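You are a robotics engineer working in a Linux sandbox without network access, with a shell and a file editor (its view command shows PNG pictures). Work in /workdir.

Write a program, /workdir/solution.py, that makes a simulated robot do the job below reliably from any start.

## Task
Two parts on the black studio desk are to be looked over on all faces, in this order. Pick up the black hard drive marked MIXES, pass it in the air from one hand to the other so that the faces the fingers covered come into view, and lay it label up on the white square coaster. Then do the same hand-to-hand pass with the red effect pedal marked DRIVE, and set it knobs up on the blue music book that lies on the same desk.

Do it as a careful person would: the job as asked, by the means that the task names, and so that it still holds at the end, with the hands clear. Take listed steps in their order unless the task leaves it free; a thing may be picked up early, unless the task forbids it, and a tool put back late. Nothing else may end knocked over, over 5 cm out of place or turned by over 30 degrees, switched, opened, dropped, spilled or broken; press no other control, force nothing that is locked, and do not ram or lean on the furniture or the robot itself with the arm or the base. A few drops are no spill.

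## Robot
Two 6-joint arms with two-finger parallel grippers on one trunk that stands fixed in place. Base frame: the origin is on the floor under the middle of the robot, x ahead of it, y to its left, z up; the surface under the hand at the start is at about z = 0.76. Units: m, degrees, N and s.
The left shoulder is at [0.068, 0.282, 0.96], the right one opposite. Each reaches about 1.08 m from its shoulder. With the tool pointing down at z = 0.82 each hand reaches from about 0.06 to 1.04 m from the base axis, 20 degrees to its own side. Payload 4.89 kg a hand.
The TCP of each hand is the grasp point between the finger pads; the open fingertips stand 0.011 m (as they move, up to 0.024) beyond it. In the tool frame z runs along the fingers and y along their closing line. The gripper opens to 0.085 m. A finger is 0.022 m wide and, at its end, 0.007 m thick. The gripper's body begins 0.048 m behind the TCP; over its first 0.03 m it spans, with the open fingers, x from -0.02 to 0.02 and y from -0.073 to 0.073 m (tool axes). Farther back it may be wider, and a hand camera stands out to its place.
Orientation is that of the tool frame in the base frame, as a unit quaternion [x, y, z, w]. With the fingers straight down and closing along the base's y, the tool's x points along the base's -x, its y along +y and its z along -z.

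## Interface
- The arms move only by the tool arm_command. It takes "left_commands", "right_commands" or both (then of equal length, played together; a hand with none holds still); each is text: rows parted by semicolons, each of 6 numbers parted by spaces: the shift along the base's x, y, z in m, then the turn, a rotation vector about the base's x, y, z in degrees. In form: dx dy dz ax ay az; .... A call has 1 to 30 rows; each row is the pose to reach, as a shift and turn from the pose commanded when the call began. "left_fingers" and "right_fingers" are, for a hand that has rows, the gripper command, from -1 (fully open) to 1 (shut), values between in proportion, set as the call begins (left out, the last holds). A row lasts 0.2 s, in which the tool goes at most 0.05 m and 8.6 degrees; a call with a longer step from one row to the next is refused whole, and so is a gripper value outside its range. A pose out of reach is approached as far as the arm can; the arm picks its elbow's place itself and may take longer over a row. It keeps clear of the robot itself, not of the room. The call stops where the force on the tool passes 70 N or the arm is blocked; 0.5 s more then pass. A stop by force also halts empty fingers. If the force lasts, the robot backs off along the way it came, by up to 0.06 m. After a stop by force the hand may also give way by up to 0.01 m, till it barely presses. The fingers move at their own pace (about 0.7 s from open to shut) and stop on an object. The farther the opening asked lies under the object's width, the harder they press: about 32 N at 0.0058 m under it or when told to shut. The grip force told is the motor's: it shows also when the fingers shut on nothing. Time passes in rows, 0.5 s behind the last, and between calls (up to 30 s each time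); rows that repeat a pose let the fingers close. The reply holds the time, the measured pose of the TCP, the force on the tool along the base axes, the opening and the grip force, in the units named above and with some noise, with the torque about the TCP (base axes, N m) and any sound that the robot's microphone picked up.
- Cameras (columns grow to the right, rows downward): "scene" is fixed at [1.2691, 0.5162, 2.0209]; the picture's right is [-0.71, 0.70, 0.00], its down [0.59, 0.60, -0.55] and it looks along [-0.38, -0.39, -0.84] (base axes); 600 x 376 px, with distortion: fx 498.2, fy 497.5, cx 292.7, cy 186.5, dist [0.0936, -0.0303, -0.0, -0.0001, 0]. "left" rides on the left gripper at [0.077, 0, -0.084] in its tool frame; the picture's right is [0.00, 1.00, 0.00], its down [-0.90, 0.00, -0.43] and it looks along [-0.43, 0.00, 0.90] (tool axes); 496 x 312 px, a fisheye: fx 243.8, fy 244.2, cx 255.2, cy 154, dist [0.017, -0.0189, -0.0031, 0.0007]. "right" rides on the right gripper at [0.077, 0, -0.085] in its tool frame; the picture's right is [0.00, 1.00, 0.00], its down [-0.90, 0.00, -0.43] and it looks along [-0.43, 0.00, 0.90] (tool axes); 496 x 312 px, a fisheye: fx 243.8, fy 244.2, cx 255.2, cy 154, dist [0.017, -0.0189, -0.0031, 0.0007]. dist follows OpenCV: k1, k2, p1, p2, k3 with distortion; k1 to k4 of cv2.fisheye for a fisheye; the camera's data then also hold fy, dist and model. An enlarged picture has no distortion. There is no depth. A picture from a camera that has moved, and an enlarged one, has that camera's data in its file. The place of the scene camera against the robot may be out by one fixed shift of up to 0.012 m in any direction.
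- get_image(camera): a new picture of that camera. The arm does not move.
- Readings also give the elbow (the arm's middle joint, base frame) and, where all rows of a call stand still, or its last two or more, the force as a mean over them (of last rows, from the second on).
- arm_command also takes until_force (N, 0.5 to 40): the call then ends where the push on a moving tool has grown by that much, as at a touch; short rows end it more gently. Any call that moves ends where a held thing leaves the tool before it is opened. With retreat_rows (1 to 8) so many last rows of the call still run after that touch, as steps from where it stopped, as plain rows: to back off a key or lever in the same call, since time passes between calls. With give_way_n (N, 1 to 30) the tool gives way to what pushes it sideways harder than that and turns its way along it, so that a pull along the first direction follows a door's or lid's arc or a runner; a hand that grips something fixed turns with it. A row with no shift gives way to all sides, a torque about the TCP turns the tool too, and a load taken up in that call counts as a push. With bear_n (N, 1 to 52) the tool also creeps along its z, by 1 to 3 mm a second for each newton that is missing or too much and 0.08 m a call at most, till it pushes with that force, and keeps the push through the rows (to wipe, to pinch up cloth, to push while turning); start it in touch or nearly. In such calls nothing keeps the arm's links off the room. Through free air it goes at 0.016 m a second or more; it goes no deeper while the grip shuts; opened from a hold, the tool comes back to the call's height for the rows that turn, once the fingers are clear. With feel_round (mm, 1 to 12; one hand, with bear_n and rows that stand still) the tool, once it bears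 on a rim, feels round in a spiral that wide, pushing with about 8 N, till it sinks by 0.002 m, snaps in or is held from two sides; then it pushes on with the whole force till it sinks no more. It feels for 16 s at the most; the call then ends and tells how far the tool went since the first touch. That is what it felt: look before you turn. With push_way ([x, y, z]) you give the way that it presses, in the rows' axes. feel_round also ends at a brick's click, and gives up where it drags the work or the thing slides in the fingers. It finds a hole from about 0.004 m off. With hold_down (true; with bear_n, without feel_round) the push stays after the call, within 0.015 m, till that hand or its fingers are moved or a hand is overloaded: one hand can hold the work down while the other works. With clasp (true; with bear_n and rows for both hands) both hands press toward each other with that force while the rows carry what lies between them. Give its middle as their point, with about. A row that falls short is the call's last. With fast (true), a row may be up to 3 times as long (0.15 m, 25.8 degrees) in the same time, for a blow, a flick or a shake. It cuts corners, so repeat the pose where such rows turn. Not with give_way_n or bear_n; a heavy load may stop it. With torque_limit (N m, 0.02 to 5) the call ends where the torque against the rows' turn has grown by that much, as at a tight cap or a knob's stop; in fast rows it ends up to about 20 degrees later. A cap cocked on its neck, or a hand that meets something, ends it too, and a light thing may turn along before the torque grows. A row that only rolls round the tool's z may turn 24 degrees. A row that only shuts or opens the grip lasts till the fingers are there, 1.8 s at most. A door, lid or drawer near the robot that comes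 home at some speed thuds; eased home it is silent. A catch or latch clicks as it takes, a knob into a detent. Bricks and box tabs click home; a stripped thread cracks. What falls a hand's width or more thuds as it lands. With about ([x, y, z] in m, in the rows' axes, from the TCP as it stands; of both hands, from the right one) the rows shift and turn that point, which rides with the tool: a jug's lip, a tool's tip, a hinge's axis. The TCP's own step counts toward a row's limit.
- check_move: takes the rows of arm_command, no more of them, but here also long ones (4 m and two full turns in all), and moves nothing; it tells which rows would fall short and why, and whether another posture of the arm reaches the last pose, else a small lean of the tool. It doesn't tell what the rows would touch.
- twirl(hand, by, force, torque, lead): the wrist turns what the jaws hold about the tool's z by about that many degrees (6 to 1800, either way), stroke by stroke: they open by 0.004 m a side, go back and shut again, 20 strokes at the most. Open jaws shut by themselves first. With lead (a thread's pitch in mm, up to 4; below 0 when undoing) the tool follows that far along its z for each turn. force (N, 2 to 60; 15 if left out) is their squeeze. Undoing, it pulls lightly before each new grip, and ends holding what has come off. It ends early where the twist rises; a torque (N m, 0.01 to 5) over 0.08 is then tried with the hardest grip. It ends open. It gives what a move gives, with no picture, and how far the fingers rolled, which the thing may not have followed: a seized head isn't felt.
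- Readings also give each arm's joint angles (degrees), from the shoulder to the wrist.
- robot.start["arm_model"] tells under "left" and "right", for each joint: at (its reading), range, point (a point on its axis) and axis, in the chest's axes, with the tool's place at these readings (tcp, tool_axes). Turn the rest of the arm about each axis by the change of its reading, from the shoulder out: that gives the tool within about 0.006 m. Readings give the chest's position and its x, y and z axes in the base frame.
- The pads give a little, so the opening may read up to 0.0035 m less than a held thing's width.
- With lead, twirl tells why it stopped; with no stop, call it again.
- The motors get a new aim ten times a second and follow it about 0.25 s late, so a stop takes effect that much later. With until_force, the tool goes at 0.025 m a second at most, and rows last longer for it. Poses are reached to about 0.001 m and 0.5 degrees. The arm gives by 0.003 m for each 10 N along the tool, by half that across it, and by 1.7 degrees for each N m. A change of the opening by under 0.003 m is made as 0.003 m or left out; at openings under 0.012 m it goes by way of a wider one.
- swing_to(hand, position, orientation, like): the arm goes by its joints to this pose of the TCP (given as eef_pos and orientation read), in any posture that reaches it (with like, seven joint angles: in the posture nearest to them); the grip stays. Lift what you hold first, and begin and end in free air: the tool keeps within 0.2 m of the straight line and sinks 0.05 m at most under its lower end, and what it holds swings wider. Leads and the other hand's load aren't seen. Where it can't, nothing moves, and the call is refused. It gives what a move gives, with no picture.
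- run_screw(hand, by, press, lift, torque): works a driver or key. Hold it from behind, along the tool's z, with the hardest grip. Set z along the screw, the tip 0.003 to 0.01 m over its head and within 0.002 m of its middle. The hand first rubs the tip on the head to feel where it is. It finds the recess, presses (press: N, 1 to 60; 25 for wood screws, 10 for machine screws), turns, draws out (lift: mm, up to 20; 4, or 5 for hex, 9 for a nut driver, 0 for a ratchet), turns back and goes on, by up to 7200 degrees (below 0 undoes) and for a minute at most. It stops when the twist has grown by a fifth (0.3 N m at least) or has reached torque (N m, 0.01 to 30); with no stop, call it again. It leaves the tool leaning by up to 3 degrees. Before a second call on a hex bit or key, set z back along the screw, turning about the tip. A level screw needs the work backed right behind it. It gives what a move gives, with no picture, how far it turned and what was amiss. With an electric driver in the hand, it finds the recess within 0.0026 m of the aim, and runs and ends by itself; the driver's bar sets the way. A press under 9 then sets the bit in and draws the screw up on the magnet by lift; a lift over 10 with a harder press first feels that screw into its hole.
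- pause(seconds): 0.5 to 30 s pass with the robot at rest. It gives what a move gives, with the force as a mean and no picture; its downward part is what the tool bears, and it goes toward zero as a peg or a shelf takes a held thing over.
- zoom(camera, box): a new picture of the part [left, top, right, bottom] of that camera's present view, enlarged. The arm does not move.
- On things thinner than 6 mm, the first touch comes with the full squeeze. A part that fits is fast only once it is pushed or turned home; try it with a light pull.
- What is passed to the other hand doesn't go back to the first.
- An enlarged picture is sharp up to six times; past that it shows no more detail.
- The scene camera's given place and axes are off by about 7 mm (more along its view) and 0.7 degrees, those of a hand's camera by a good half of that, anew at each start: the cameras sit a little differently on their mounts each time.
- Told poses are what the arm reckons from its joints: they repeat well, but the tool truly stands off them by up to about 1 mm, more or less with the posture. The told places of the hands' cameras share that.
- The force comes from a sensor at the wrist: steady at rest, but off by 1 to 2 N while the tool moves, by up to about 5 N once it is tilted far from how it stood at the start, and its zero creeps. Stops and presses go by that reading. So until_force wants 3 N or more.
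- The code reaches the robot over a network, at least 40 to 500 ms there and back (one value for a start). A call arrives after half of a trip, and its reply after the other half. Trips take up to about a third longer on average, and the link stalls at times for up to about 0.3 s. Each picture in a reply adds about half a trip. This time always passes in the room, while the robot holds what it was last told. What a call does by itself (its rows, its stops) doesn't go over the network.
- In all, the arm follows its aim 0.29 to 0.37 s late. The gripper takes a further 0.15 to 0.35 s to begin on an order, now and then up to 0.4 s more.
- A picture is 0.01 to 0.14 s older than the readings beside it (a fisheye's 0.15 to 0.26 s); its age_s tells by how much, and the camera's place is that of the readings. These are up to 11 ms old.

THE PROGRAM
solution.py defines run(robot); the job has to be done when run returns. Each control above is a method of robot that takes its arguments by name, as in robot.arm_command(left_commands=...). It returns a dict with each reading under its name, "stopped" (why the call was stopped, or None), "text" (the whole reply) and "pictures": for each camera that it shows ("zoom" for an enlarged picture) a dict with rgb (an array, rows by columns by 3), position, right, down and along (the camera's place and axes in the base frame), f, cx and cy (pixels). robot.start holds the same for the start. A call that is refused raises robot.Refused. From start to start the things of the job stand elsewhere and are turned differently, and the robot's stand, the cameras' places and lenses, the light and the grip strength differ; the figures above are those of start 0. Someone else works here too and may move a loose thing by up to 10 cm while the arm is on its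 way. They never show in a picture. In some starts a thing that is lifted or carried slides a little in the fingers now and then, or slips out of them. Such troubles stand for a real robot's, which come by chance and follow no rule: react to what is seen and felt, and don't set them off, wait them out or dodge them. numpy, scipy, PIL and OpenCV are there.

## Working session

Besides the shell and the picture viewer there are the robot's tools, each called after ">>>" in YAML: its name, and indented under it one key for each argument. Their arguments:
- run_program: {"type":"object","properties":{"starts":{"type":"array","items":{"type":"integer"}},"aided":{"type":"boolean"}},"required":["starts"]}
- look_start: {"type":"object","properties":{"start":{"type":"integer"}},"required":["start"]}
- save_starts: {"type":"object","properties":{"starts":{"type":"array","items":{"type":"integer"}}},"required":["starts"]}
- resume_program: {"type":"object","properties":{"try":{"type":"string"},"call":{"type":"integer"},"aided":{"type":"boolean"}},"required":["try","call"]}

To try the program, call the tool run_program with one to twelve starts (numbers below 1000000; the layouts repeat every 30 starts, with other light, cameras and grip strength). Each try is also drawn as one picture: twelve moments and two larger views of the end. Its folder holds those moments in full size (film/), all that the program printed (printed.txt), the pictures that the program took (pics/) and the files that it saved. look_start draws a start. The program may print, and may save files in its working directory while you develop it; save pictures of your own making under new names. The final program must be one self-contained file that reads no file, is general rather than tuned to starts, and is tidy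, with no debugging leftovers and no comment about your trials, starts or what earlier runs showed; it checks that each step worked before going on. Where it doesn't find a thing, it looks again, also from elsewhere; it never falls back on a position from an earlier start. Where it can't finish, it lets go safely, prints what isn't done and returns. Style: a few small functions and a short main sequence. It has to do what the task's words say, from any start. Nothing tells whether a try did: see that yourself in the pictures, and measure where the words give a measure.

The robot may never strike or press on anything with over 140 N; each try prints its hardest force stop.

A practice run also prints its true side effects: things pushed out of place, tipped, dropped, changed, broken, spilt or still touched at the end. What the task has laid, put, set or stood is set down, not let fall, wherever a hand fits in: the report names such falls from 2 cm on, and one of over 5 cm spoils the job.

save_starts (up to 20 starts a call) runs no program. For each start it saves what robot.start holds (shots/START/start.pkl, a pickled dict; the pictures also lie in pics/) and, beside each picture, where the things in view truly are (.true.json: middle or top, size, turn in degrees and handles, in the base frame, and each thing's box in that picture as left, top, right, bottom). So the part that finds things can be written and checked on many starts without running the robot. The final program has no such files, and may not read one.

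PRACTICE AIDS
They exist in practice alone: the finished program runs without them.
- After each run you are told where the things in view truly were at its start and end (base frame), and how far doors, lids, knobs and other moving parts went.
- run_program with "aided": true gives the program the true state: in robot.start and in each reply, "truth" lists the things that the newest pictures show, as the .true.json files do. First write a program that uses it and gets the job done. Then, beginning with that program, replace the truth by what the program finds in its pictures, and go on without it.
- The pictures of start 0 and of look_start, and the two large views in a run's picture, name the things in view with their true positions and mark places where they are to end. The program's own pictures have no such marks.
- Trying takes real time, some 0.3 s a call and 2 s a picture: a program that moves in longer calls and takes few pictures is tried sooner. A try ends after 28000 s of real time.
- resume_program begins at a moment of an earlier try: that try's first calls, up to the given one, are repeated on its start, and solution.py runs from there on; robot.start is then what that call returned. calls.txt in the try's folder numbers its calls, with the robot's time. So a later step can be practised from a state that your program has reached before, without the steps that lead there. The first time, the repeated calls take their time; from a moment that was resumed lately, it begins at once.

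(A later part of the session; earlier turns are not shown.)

View /workdir/my/scene0.png

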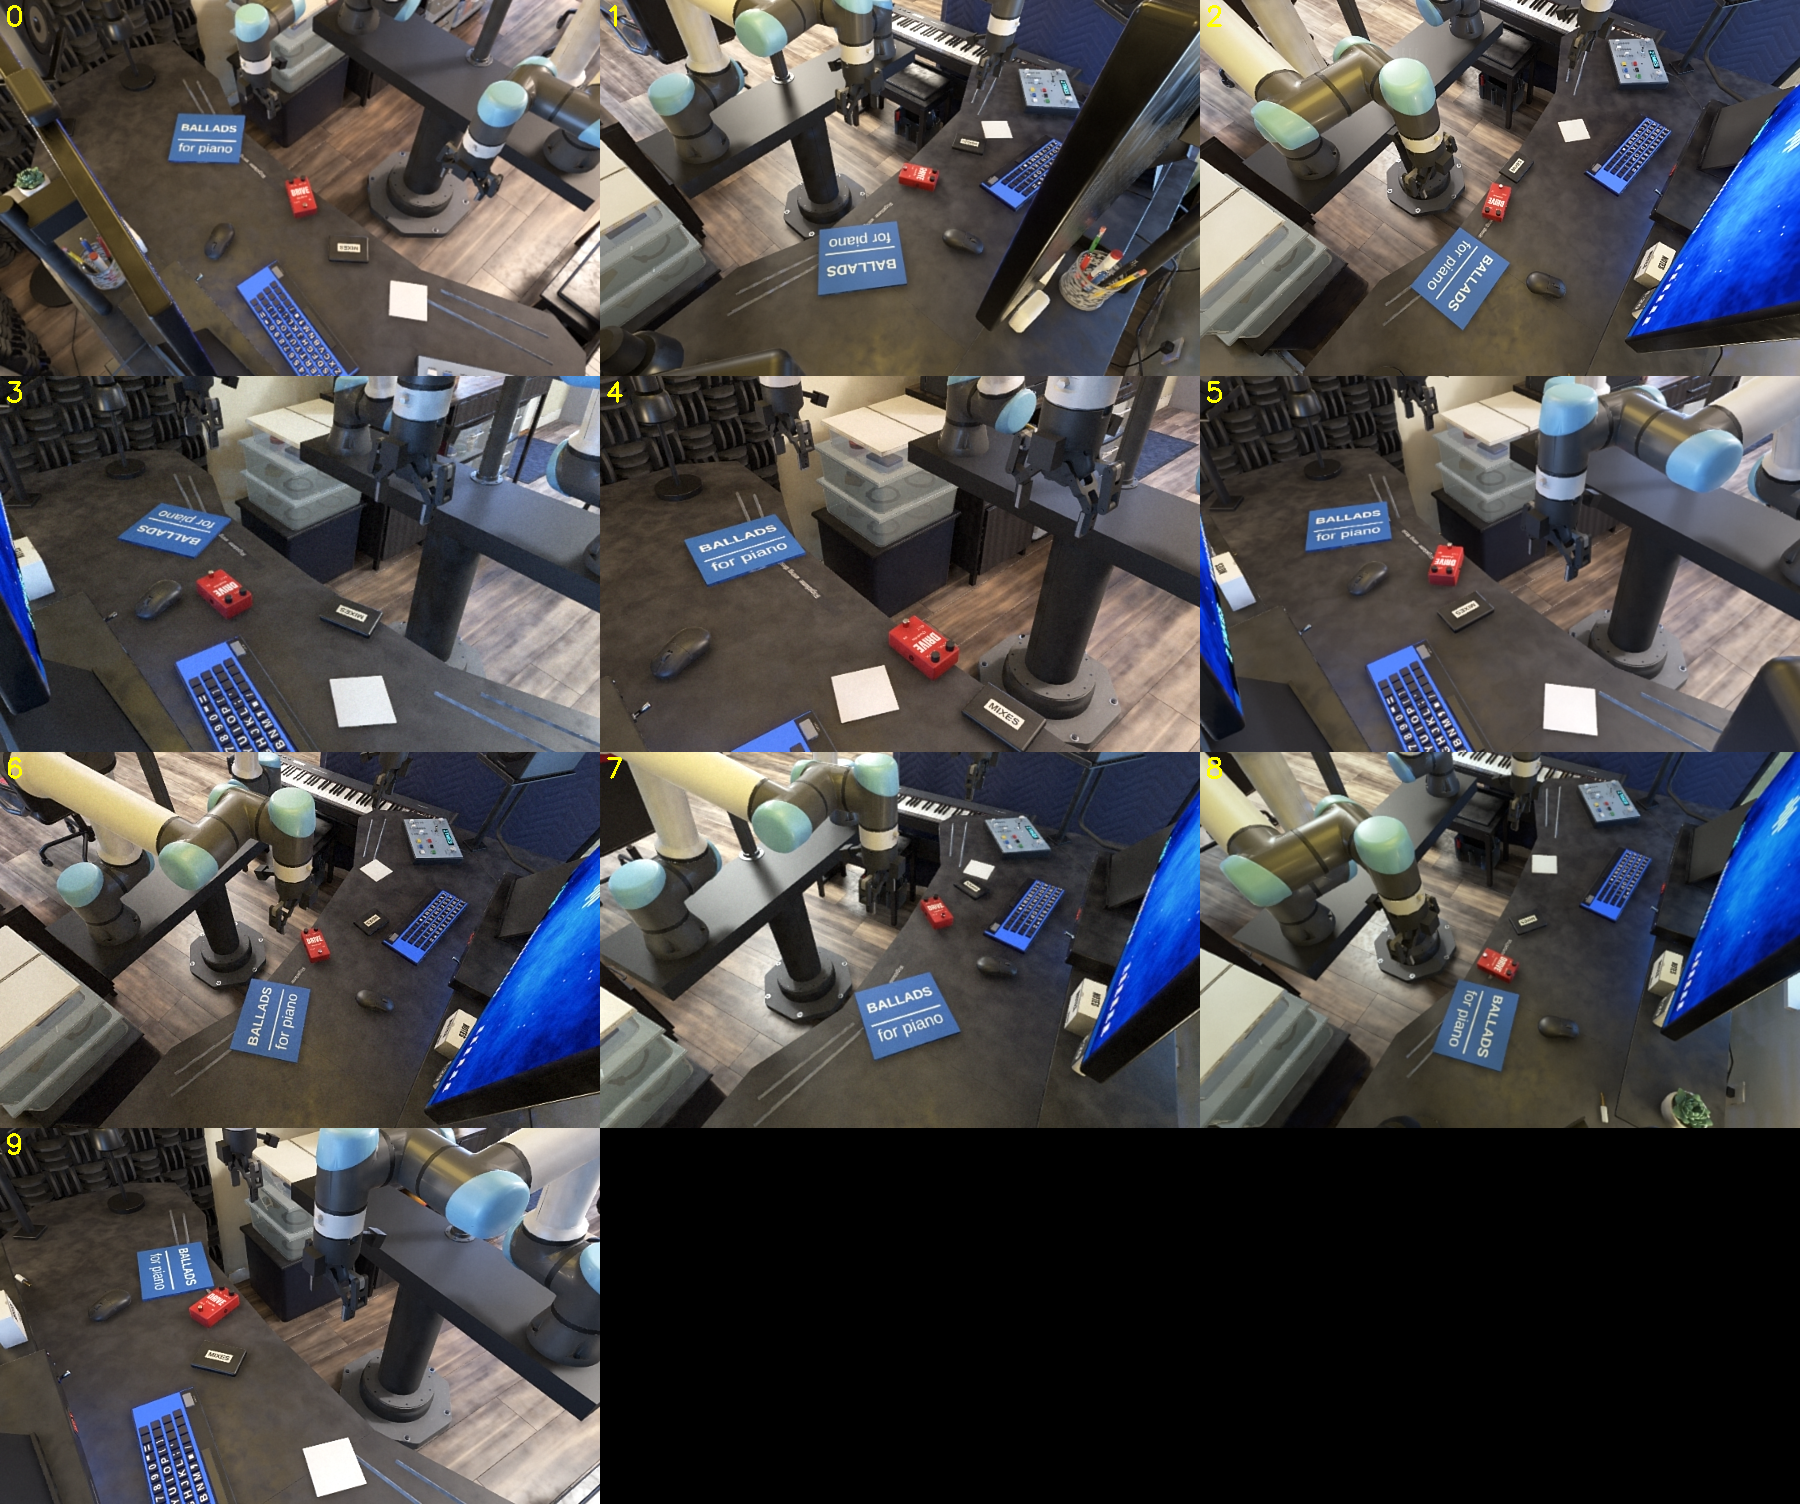

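View /workdir/my/scene1.png

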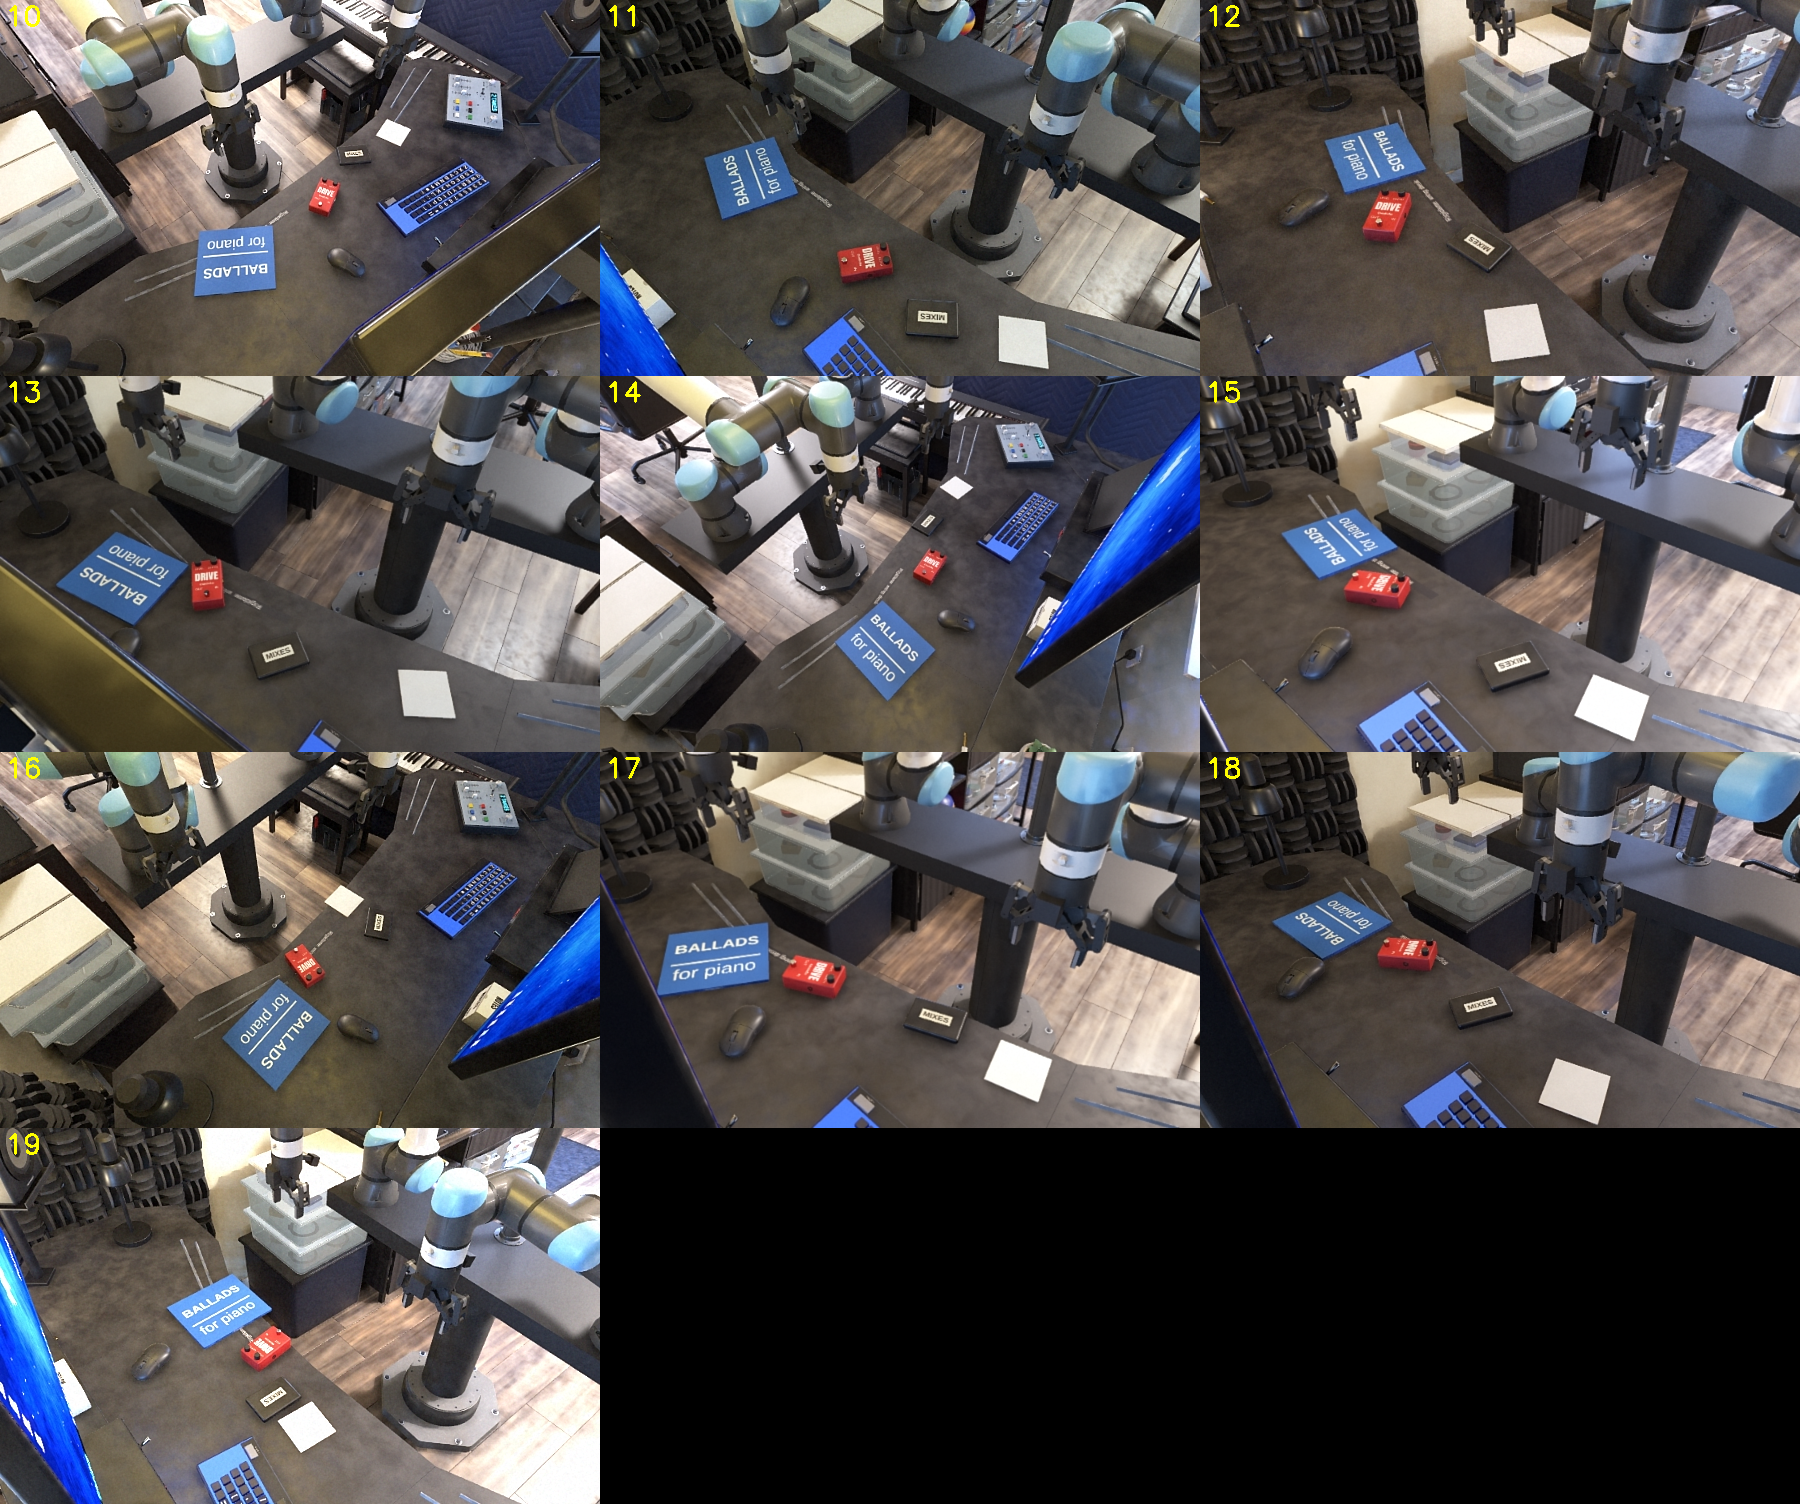

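View /workdir/my/scene2.png

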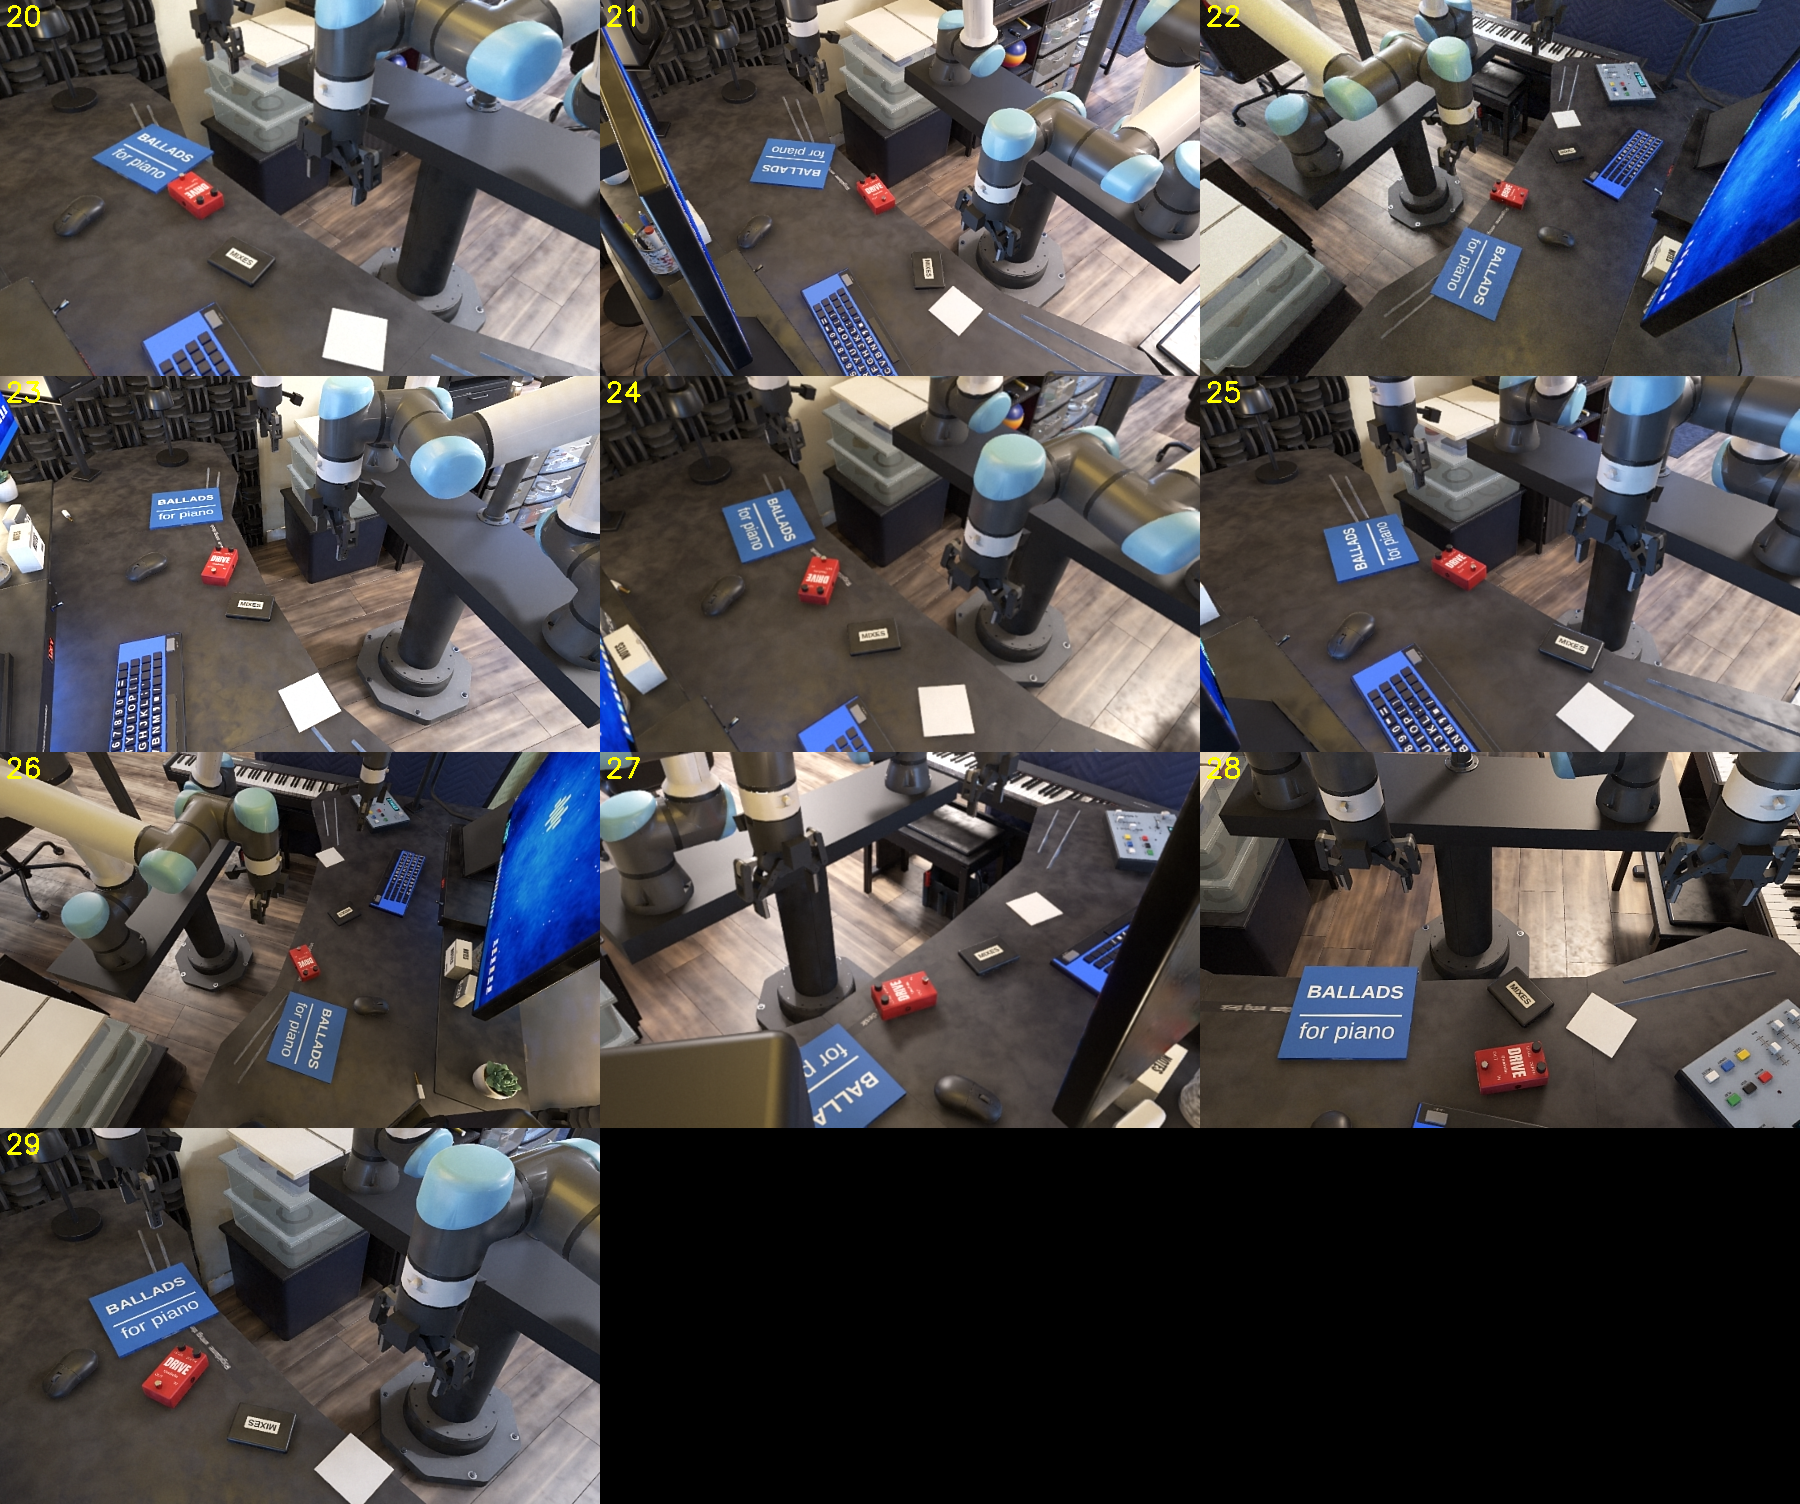

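```bash
cd /workdir; cat > solution.py <<'E'
import numpy as np, pickle
from scipy.spatial.transform import Rotation as Rot

def down(yaw):
    c,s=np.cos(np.radians(yaw)),np.sin(np.radians(yaw))
    return np.array([[-c,-s,0],[-s,c,0],[0,0,-1]]).T

class B:
    def __init__(s,robot): s.r=robot; s.last=robot.start
    def pose(s,h): return np.array(s.last[h+'_eef_pos']),Rot.from_quat(s.last[h+'_orientation']).as_matrix()
    def move(s,h,p,R,**kw):
        p0,R0=s.pose(h); dp=np.array(p)-p0; rv=Rot.from_matrix(R@R0.T).as_rotvec(degrees=True)
        n=int(max(1,np.ceil(np.linalg.norm(dp)/0.04),np.ceil(np.linalg.norm(rv)/8)))
        rows=';'.join(' '.join('%.5f'%v for v in np.r_[dp,rv]*(i+1)/n) for i in range(n))
        s.last=s.r.arm_command(**{h+'_commands':rows},**kw)
        print(s.last['text']); print(list(s.last.keys()), list(s.last.get('pictures',{}).keys()))
        return s.last

def run(robot):
    b=B(robot)
    print([m for m in dir(robot) if not m.startswith('_')])
    print(robot.start.get('truth'))
    T={t['name']:t for t in robot.start['truth']} if isinstance(robot.start['truth'],list) else None
    d=np.array([0.749,0.174,0.775]); p=np.array([0.73,-0.034,0.80])
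    b.move('right',[0.6,-0.4,1.0],down(0))
    b.move('left',d+[0,0,0.10],down(-47))
    r=robot.get_image(camera='left'); print(r['text'], r.keys())
    r=robot.zoom(camera='left',box=[150,60,360,230]); print(r['text'], {k:v for k,v in r['pictures']['zoom'].items() if k!='rgb'}, r['pictures']['zoom']['rgb'].shape)
    print(robot.check_move(left_commands='0 -0.3 0 0 0 0;0 -0.6 0 0 0 0; 0.3 -0.6 0 0 0 0'))
    b.move('left',[0.6,0.4,1.0],down(0))
    b.move('right',p+[0,0,0.10],down(60))
    r=robot.get_image(camera='right')
    r=robot.zoom(camera='right',box=[150,60,360,230])
    R=Rot.from_euler('z',90,degrees=True).as_matrix()@Rot.from_euler('y',-30,degrees=True).as_matrix()@down(0)
    b.move('right',p+[0,-0.06,0.06],R)
    r=robot.zoom(camera='right',box=[150,60,360,230])
    r=robot.get_image(camera='scene')
    r=robot.zoom(camera='scene',box=[220,120,380,270])
    print({k:v for k,v in r['pictures']['zoom'].items() if k!='rgb'}, r['pictures']['zoom']['rgb'].shape)
E
```

```text
(no output)
```

>>> run_program:
  starts: [0]
  aided: true

```text
start 0: the program ran to its end; ended at 14 s after 13 calls; force stops 0; side effects: none; picture: runs/003_start0/film.png
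truly, at the start (base frame, m): hard drive middle [0.749, 0.174, 0.767], turned -47.0 degrees; blank coaster middle [0.744, 0.379, 0.762], turned 127.0 degrees; effect pedal middle [0.73, -0.034, 0.785], turned 150.0 degrees; music book middle [0.782, -0.408, 0.764], turned 134.0 degrees; computer mouse middle [0.99, -0.092, 0.779], turned -70.0 degrees; mixer delete button middle [0.857, 0.529, 0.802], slid to -0.0 (shut 0.0, open 0.003); mixer export button middle [0.837, 0.557, 0.802], slid to -0.0 (shut 0.0, open 0.003)
truly, at the end (base frame, m): hard drive middle [0.749, 0.174, 0.767], turned -47.0 degrees; blank coaster middle [0.744, 0.379, 0.762], turned 127.0 degrees; effect pedal middle [0.73, -0.034, 0.785], turned 150.0 degrees; music book middle [0.782, -0.408, 0.764], turned 134.0 degrees; computer mouse middle [0.99, -0.092, 0.779], turned -70.0 degrees; keyboard enter button middle [0.941, 0.092, 0.781], slid to -0.0 (shut 0.0, open 0.003); mixer export button middle [0.837, 0.557, 0.802], slid to -0.0 (shut 0.0, open 0.003); mixer delete button middle [0.857, 0.529, 0.802], slid to -0.0 (shut 0.0, open 0.003); power conditioner main switch middle [1.116, 0.015, 0.911], turned to 36.0 degrees (shut 0.0, open 36.0); desk mixer middle [0.85, 0.64, 0.781], turned -55.0 degrees; computer keyboard middle [1.005, 0.225, 0.772], turned -98.0 degrees; keyboard space button middle [0.966, 0.271, 0.781], slid to -0.0 (shut 0.0, open 0.003)
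truly, parts that move: mixer delete button slides from 0 (shut) to 3 (open) mm: -0 at the start, -0 to -0 on the way, -0 at the end; mixer export button slides from 0 (shut) to 3 (open) mm: -0 at the start, -0 to -0 on the way, -0 at the end; keyboard enter button slides from 0 (shut) to 3 (open) mm: -0 at the start, -0 to -0 on the way, -0 at the end; keyboard space button slides from 0 (shut) to 3 (open) mm: -0 at the start, -0 to -0 on the way, -0 at the end; power conditioner main switch turns from 0 (shut) to 36 (open) degrees: 36 at the start, 36 to 36 on the way, 36 at the end
.0, 103.1, 110.9, 90.1, -12.3]
left_elbow: [0.1183, 0.425, 1.3809]
right_eef_pos: [0.7296, -0.0334, 0.9002]
right_orientation: [-0.5, 0.866, 0.0, 0.002]
right_wrist_force: [0.0, -0.1, 0.1]
right_ft_torque: [0.02, -0.02, 0.02]
right_gripper_width: 0.0853
right_grip_force: 0.1
right_joint angles: [20.0, 43.1, 0.0, 66.1, 109.4, 90.0, -40.0]
right_elbow: [0.3301, -0.3141, 1.2709]
right joints allow a turn about the tool's z of: [210.0, -130.0]
chest position: [0.0, 0.0, 0.9599]
chest axes: [[1.0, 0.0001, 0.0], [-0.0001, 1.0, 0.0], [0.0, 0.0, 1.0]]
['stopped', 'text', 'clock', 'left_eef_pos', 'left_orientation', 'left_wrist_force', 'left_ft_torque', 'left_gripper_width', 'left_grip_force', 'left_joint angles', 'left_elbow', 'right_eef_pos', 'right_orientation', 'right_wrist_force', 'right_ft_torque', 'right_gripper_width', 'right_grip_force', 'right_joint angles', 'right_elbow', "right joints allow a turn about the tool's z of", 'chest position', 'chest axes', 'truth', 'pictures'] []
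clock: 13.5
left_eef_pos: [0.6005, 0.399, 0.9995]
left_orientation: [0.002, 1.0, 0.001, 0.0]
left_wrist_force: [-0.9, -0.1, -0.2]
left_ft_torque: [0.03, -0.12, 0.02]
left_gripper_width: 0.0853
left_grip_force: 0.0
left_joint angles: [-12.1, 7.8, 0.0, 103.1, 110.9, 90.1, -12.3]
left_elbow: [0.1183, 0.425, 1.3809]
right_eef_pos: [0.7302, -0.0946, 0.86]
right_orientation: [0.684, -0.682, -0.184, -0.182]
right_wrist_force: [0.3, -0.1, 0.1]
right_ft_torque: [0.0, 0.04, 0.07]
right_gripper_width: 0.0853
right_grip_force: 0.0
right_joint angles: [5.9, 39.1, 0.0, 86.0, 128.2, 60.2, -83.4]
right_elbow: [0.326, -0.385, 1.2898]
right joints allow a turn about the tool's z of: [250.0, -90.0]
chest position: [0.0, -0.0001, 0.9599]
chest axes: [[1.0, -0.0001, -0.0001], [0.0001, 1.0, 0.0001], [0.0001, -0.0001, 1.0]]
['stopped', 'text', 'clock', 'left_eef_pos', 'left_orientation', 'left_wrist_force', 'left_ft_torque', 'left_gripper_width', 'left_grip_force', 'left_joint angles', 'left_elbow', 'right_eef_pos', 'right_orientation', 'right_wrist_force', 'right_ft_torque', 'right_gripper_width', 'right_grip_force', 'right_joint angles', 'right_elbow', "right joints allow a turn about the tool's z of", 'chest position', 'chest axes', 'truth', 'pictures'] []
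{'position': array([1.2691, 0.5162, 2.0209]), 'right': array([-0.7141,  0.7   ,  0.    ]), 'down': array([ 0.5851,  0.5969, -0.5489]), 'along': array([-0.3843, -0.392 , -0.8359]), 'f': 1251.5, 'cx': 281.6, 'cy': 166.9, 'age_s': 0.021} (377, 600, 3)
```

```bash
cd /workdir; ls runs/003_start0 runs/003_start0/*/; cat runs/003_start0/calls.txt | cut -c1-200; grep -v -E "^(left|right)_(eef|ori|wrist|ft|grip|joint|elbow)|^chest|^\['stopped" runs/003_start0/printed.txt | cut -c1-900
```

```text
runs/003_start0:
calls.txt
film
film.png
pics
printed.txt
solution.py

runs/003_start0/film/:
00_0s.png
01_0s.png
02_5s.png
03_5s.png
04_5s.png
05_11s.png
06_11s.png
07_14s.png
08_14s.png
09_14s.png
10_14s.png
11_14s.png

runs/003_start0/pics/:
000_left.json
000_left.png
000_right.json
000_right.png
000_scene.json
000_scene.png
004_left.json
004_left.png
005_zoom.json
005_zoom.png
010_right.json
010_right.png
011_zoom.json
011_zoom.png
013_zoom.json
013_zoom.png
014_scene.json
014_scene.png
015_zoom.json
015_zoom.png
1 1.9 s arm_command
2 5.0 s arm_command
3 5.1 s get_image
4 5.2 s zoom
5 5.3 s check_move
6 8.4 s arm_command
7 11.4 s arm_command
8 11.5 s get_image
9 11.6 s zoom
10 13.5 s arm_command
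11 13.6 s zoom
12 13.6 s get_image
13 13.7 s zoom
['Refused', 'start']
[{'name': 'hard drive', 'centre': [0.749, 0.174, 0.767], 'size': [0.11, 0.078, 0.015], 'yaw': -47.0, 'tilt': 0, 'foot_top_z': [0.76, 0.775]}, {'name': 'blank coaster', 'centre': [0.744, 0.379, 0.762], 'size': [0.095, 0.095, 0.004], 'yaw': 127.0, 'tilt': 0, 'foot_top_z': [0.76, 0.764]}, {'name': 'effect pedal', 'centre': [0.73, -0.034, 0.785], 'size': [0.066, 0.115, 0.05], 'yaw': 150.0, 'tilt': 0, 'foot_top_z': [0.76, 0.81]}, {'name': 'music book', 'centre': [0.782, -0.408, 0.764], 'size': [0.22, 0.19, 0.008], 'yaw': 134.0, 'tilt': 0, 'foot_top_z': [0.76, 0.768]}, {'name': 'computer mouse', 'centre': [0.99, -0.092, 0.779], 'size': [0.063, 0.112, 0.038], 'yaw': -70.0, 'tilt': 0, 'foot_top_z': [0.76, 0.798]}, {'name': 'mixer delete button', 'centre': [0.857, 0.529, 0.802], 'handles': [[0.857, 0.529, 0.806]], 'moves': 'slides', 'axis': [0.0, 0.0, -1.0], 'now': -0.0, 'shut_open': [0.0, 0.003]
clock: 1.9
right joints allow a turn about the tool's z of: [180.0, -160.0]
clock: 5.0
left joints allow a turn about the tool's z of: [130.0, -210.0]
taken dict_keys(['stopped', 'text', 'taken', 'truth', 'pictures'])
2.10 times; it has an f, cx and cy of its own {'position': array([0.6958, 0.2311, 0.9594]), 'right': array([ 0.7315,  0.6818, -0.001 ]), 'down': array([ 0.6155, -0.6597,  0.4312]), 'along': array([ 0.2933, -0.3162, -0.9022]), 'f': 512.9, 'cx': 248.4, 'cy': 270.8, 'age_s': 0.213} (496, 496, 3)
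{'stopped': None, 'text': 'left hand would fall short: row 2, 3 (row 2: joint 3 at its end (1 is at the shoulder); short by 0.246 m and 0.0 degrees; no clear posture reaches the last pose from here)', 'left hand would fall short': 'row 2, 3 (row 2: joint 3 at its end (1 is at the shoulder); short by 0.246 m and 0.0 degrees; no clear posture reaches the last pose from here)', 'truth': [{'name': 'hard drive', 'centre': [0.749, 0.174, 0.767], 'size': [0.11, 0.078, 0.015], 'yaw': -47.0, 'tilt': 0, 'foot_top_z': [0.76, 0.775]}, {'name': 'blank coaster', 'centre': [0.744, 0.379, 0.762], 'size': [0.095, 0.095, 0.004], 'yaw': 127.0, 'tilt': 0, 'foot_top_z': [0.76, 0.764]}, {'name': 'effect pedal', 'centre': [0.73, -0.034, 0.785], 'size': [0.066, 0.115, 0.05], 'yaw': 150.0, 'tilt': 0, 'foot_top_z': [0.76, 0.81]}, {'name': 'music book', 'centre': [0.782, -0.408, 0.764], 'size': [0.22, 0.19, 0.008]
clock: 8.4
left joints allow a turn about the tool's z of: [160.0, -180.0]
clock: 11.4
right joints allow a turn about the tool's z of: [210.0, -130.0]
clock: 13.5
right joints allow a turn about the tool's z of: [250.0, -90.0]
{'position': array([1.2691, 0.5162, 2.0209]), 'right': array([-0.7141,  0.7   ,  0.    ]), 'down': array([ 0.5851,  0.5969, -0.5489]), 'along': array([-0.3843, -0.392 , -0.8359]), 'f': 1251.5, 'cx': 281.6, 'cy': 166.9, 'age_s': 0.021} (377, 600, 3)
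```

```bash
cd /workdir; cat > mont.py <<'E'
import sys,cv2,numpy as np
def mont(files,out,cols=3,h=None,label=True):
    ims=[cv2.imread(f) if isinstance(f,str) else f for f in files]
    if h: ims=[cv2.resize(i,(int(i.shape[1]*h/i.shape[0]),h),interpolation=cv2.INTER_AREA if i.shape[0]>h else cv2.INTER_CUBIC) for i in ims]
    H=max(i.shape[0] for i in ims); W=max(i.shape[1] for i in ims)
    rows=(len(ims)+cols-1)//cols
    o=np.zeros((rows*H,cols*W,3),np.uint8)
    for k,i in enumerate(ims):
        r,c=divmod(k,cols); o[r*H:r*H+i.shape[0],c*W:c*W+i.shape[1]]=i
        if label and isinstance(files[k],str): cv2.putText(o,files[k].split('/')[-1][:-4],(c*W+4,r*H+14),0,0.45,(0,255,255),1)
    cv2.imwrite(out,o)
if __name__=='__main__':
    mont(sys.argv[4:],sys.argv[1],int(sys.argv[2]),int(sys.argv[3]) or None)
E
P=runs/003_start0/pics; python3 mont.py my/m.png 3 0 $P/004_left.png $P/005_zoom.png $P/010_right.png $P/011_zoom.png $P/013_zoom.png $P/015_zoom.png
```

```text
(no output)
```

View /workdir/my/m.png

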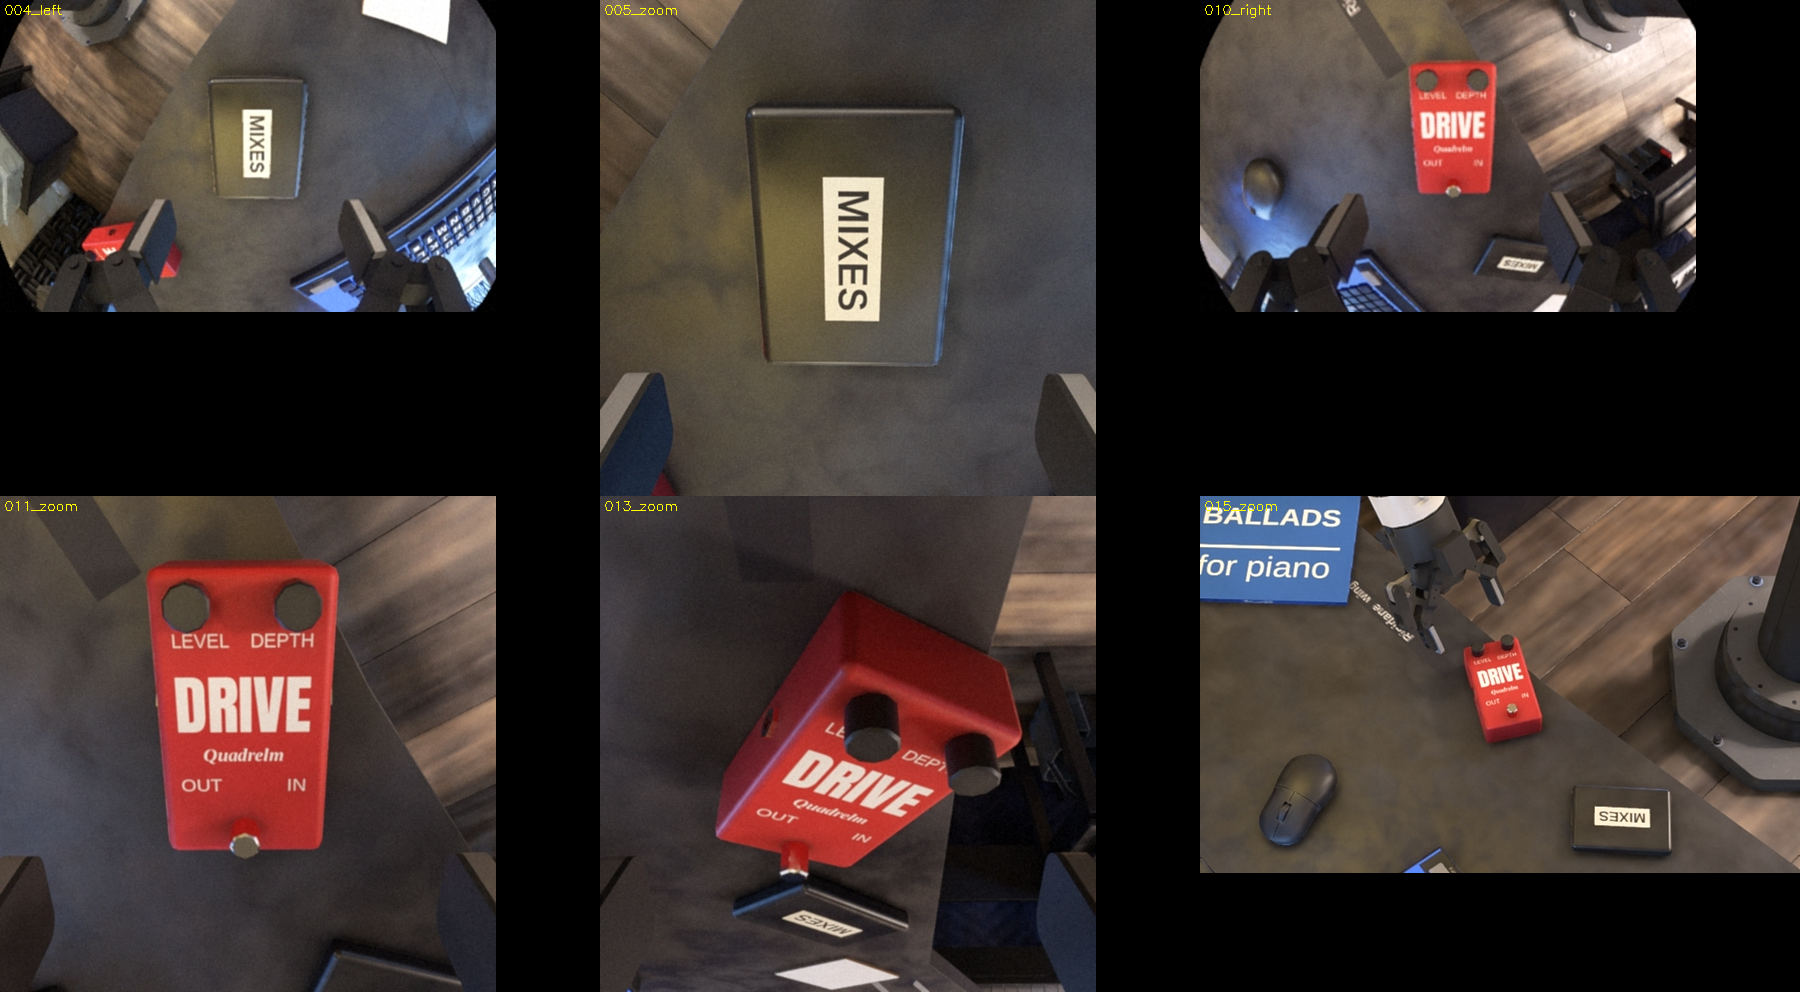

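```bash
cd /workdir; cat > meas.py <<'E'
import json,numpy as np
P='runs/003_start0/pics/'
def cam(n): return {k:(np.array(v) if isinstance(v,list) else v) for k,v in json.load(open(P+n+'.json')).items()}
def ray(c,u,v):
    d=c['along']+c['right']*(u-c['cx'])/c['f']+c['down']*(v-c['cy'])/c['f']; return d/np.linalg.norm(d)
def tri(obs):
    A=np.zeros((3,3));b=np.zeros(3)
    for c,u,v in obs:
        d=ray(c,u,v);M=np.eye(3)-np.outer(d,d);A+=M;b+=M@c['position']
    return np.linalg.solve(A,b)
a,b,s=cam('011_zoom'),cam('013_zoom'),cam('015_zoom')
y=np.radians(150);R=np.array([[np.cos(y),-np.sin(y),0],[np.sin(y),np.cos(y),0],[0,0,1]]);c0=np.array([0.73,-0.034,0.76])
for n,p,q in [('knob1',(185,111),(272,247)),('knob2',(298,109),(376,285)),('switch',(244,350),(194,381)),('corner',(150,82),(245,170)),('corner',(337,82),(421,240)),('corner',(169,352),(117,338)),('D',(177,182),(201,255))]:
    print(n,np.round(R.T@(tri([(a,*p),(b,*q)])-c0),4))
def hit(c,u,v,z):
    d=ray(c,u,v);return c['position']+d*(z-c['position'][2])/d[2]
for p in [(161,111),(209,111),(229,350),(260,350)]: print(np.round(R.T@(hit(a,*p,0.81)-c0),4))
c=cam('005_zoom');y=np.radians(-47);R=np.array([[np.cos(y),-np.sin(y),0],[np.sin(y),np.cos(y),0],[0,0,1]]);c0=np.array([0.749,0.174,0.76])
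for p in [(223,177),(284,178),(279,321),(226,320),(147,112),(364,116),(341,365),(165,362)]: print(np.round(R.T@(hit(c,*p,0.775)-c0),4))
E
python3 meas.py
```

```text
knob1 [-0.0212  0.0505  0.0458]
knob2 [0.0165 0.0513 0.0469]
switch [-0.0017 -0.0433  0.0484]
corner [-0.0349  0.0584  0.0292]
corner [0.0324 0.0585 0.0282]
corner [-0.0349 -0.0553  0.0314]
D [-0.0286  0.0214  0.0323]
[-0.0282  0.0515  0.05  ]
[-0.0125  0.0515  0.05  ]
[-0.0076 -0.0421  0.05  ]
[ 0.0049 -0.0421  0.05  ]
[-0.028  -0.0095  0.015 ]
[-0.0276  0.0129  0.015 ]
[0.0334 0.0126 0.015 ]
[ 0.0329 -0.0096  0.015 ]
[-0.051  -0.0354  0.015 ]
[-0.0496  0.0401  0.015 ]
[0.0557 0.0402 0.015 ]
[ 0.0541 -0.0365  0.015 ]
```

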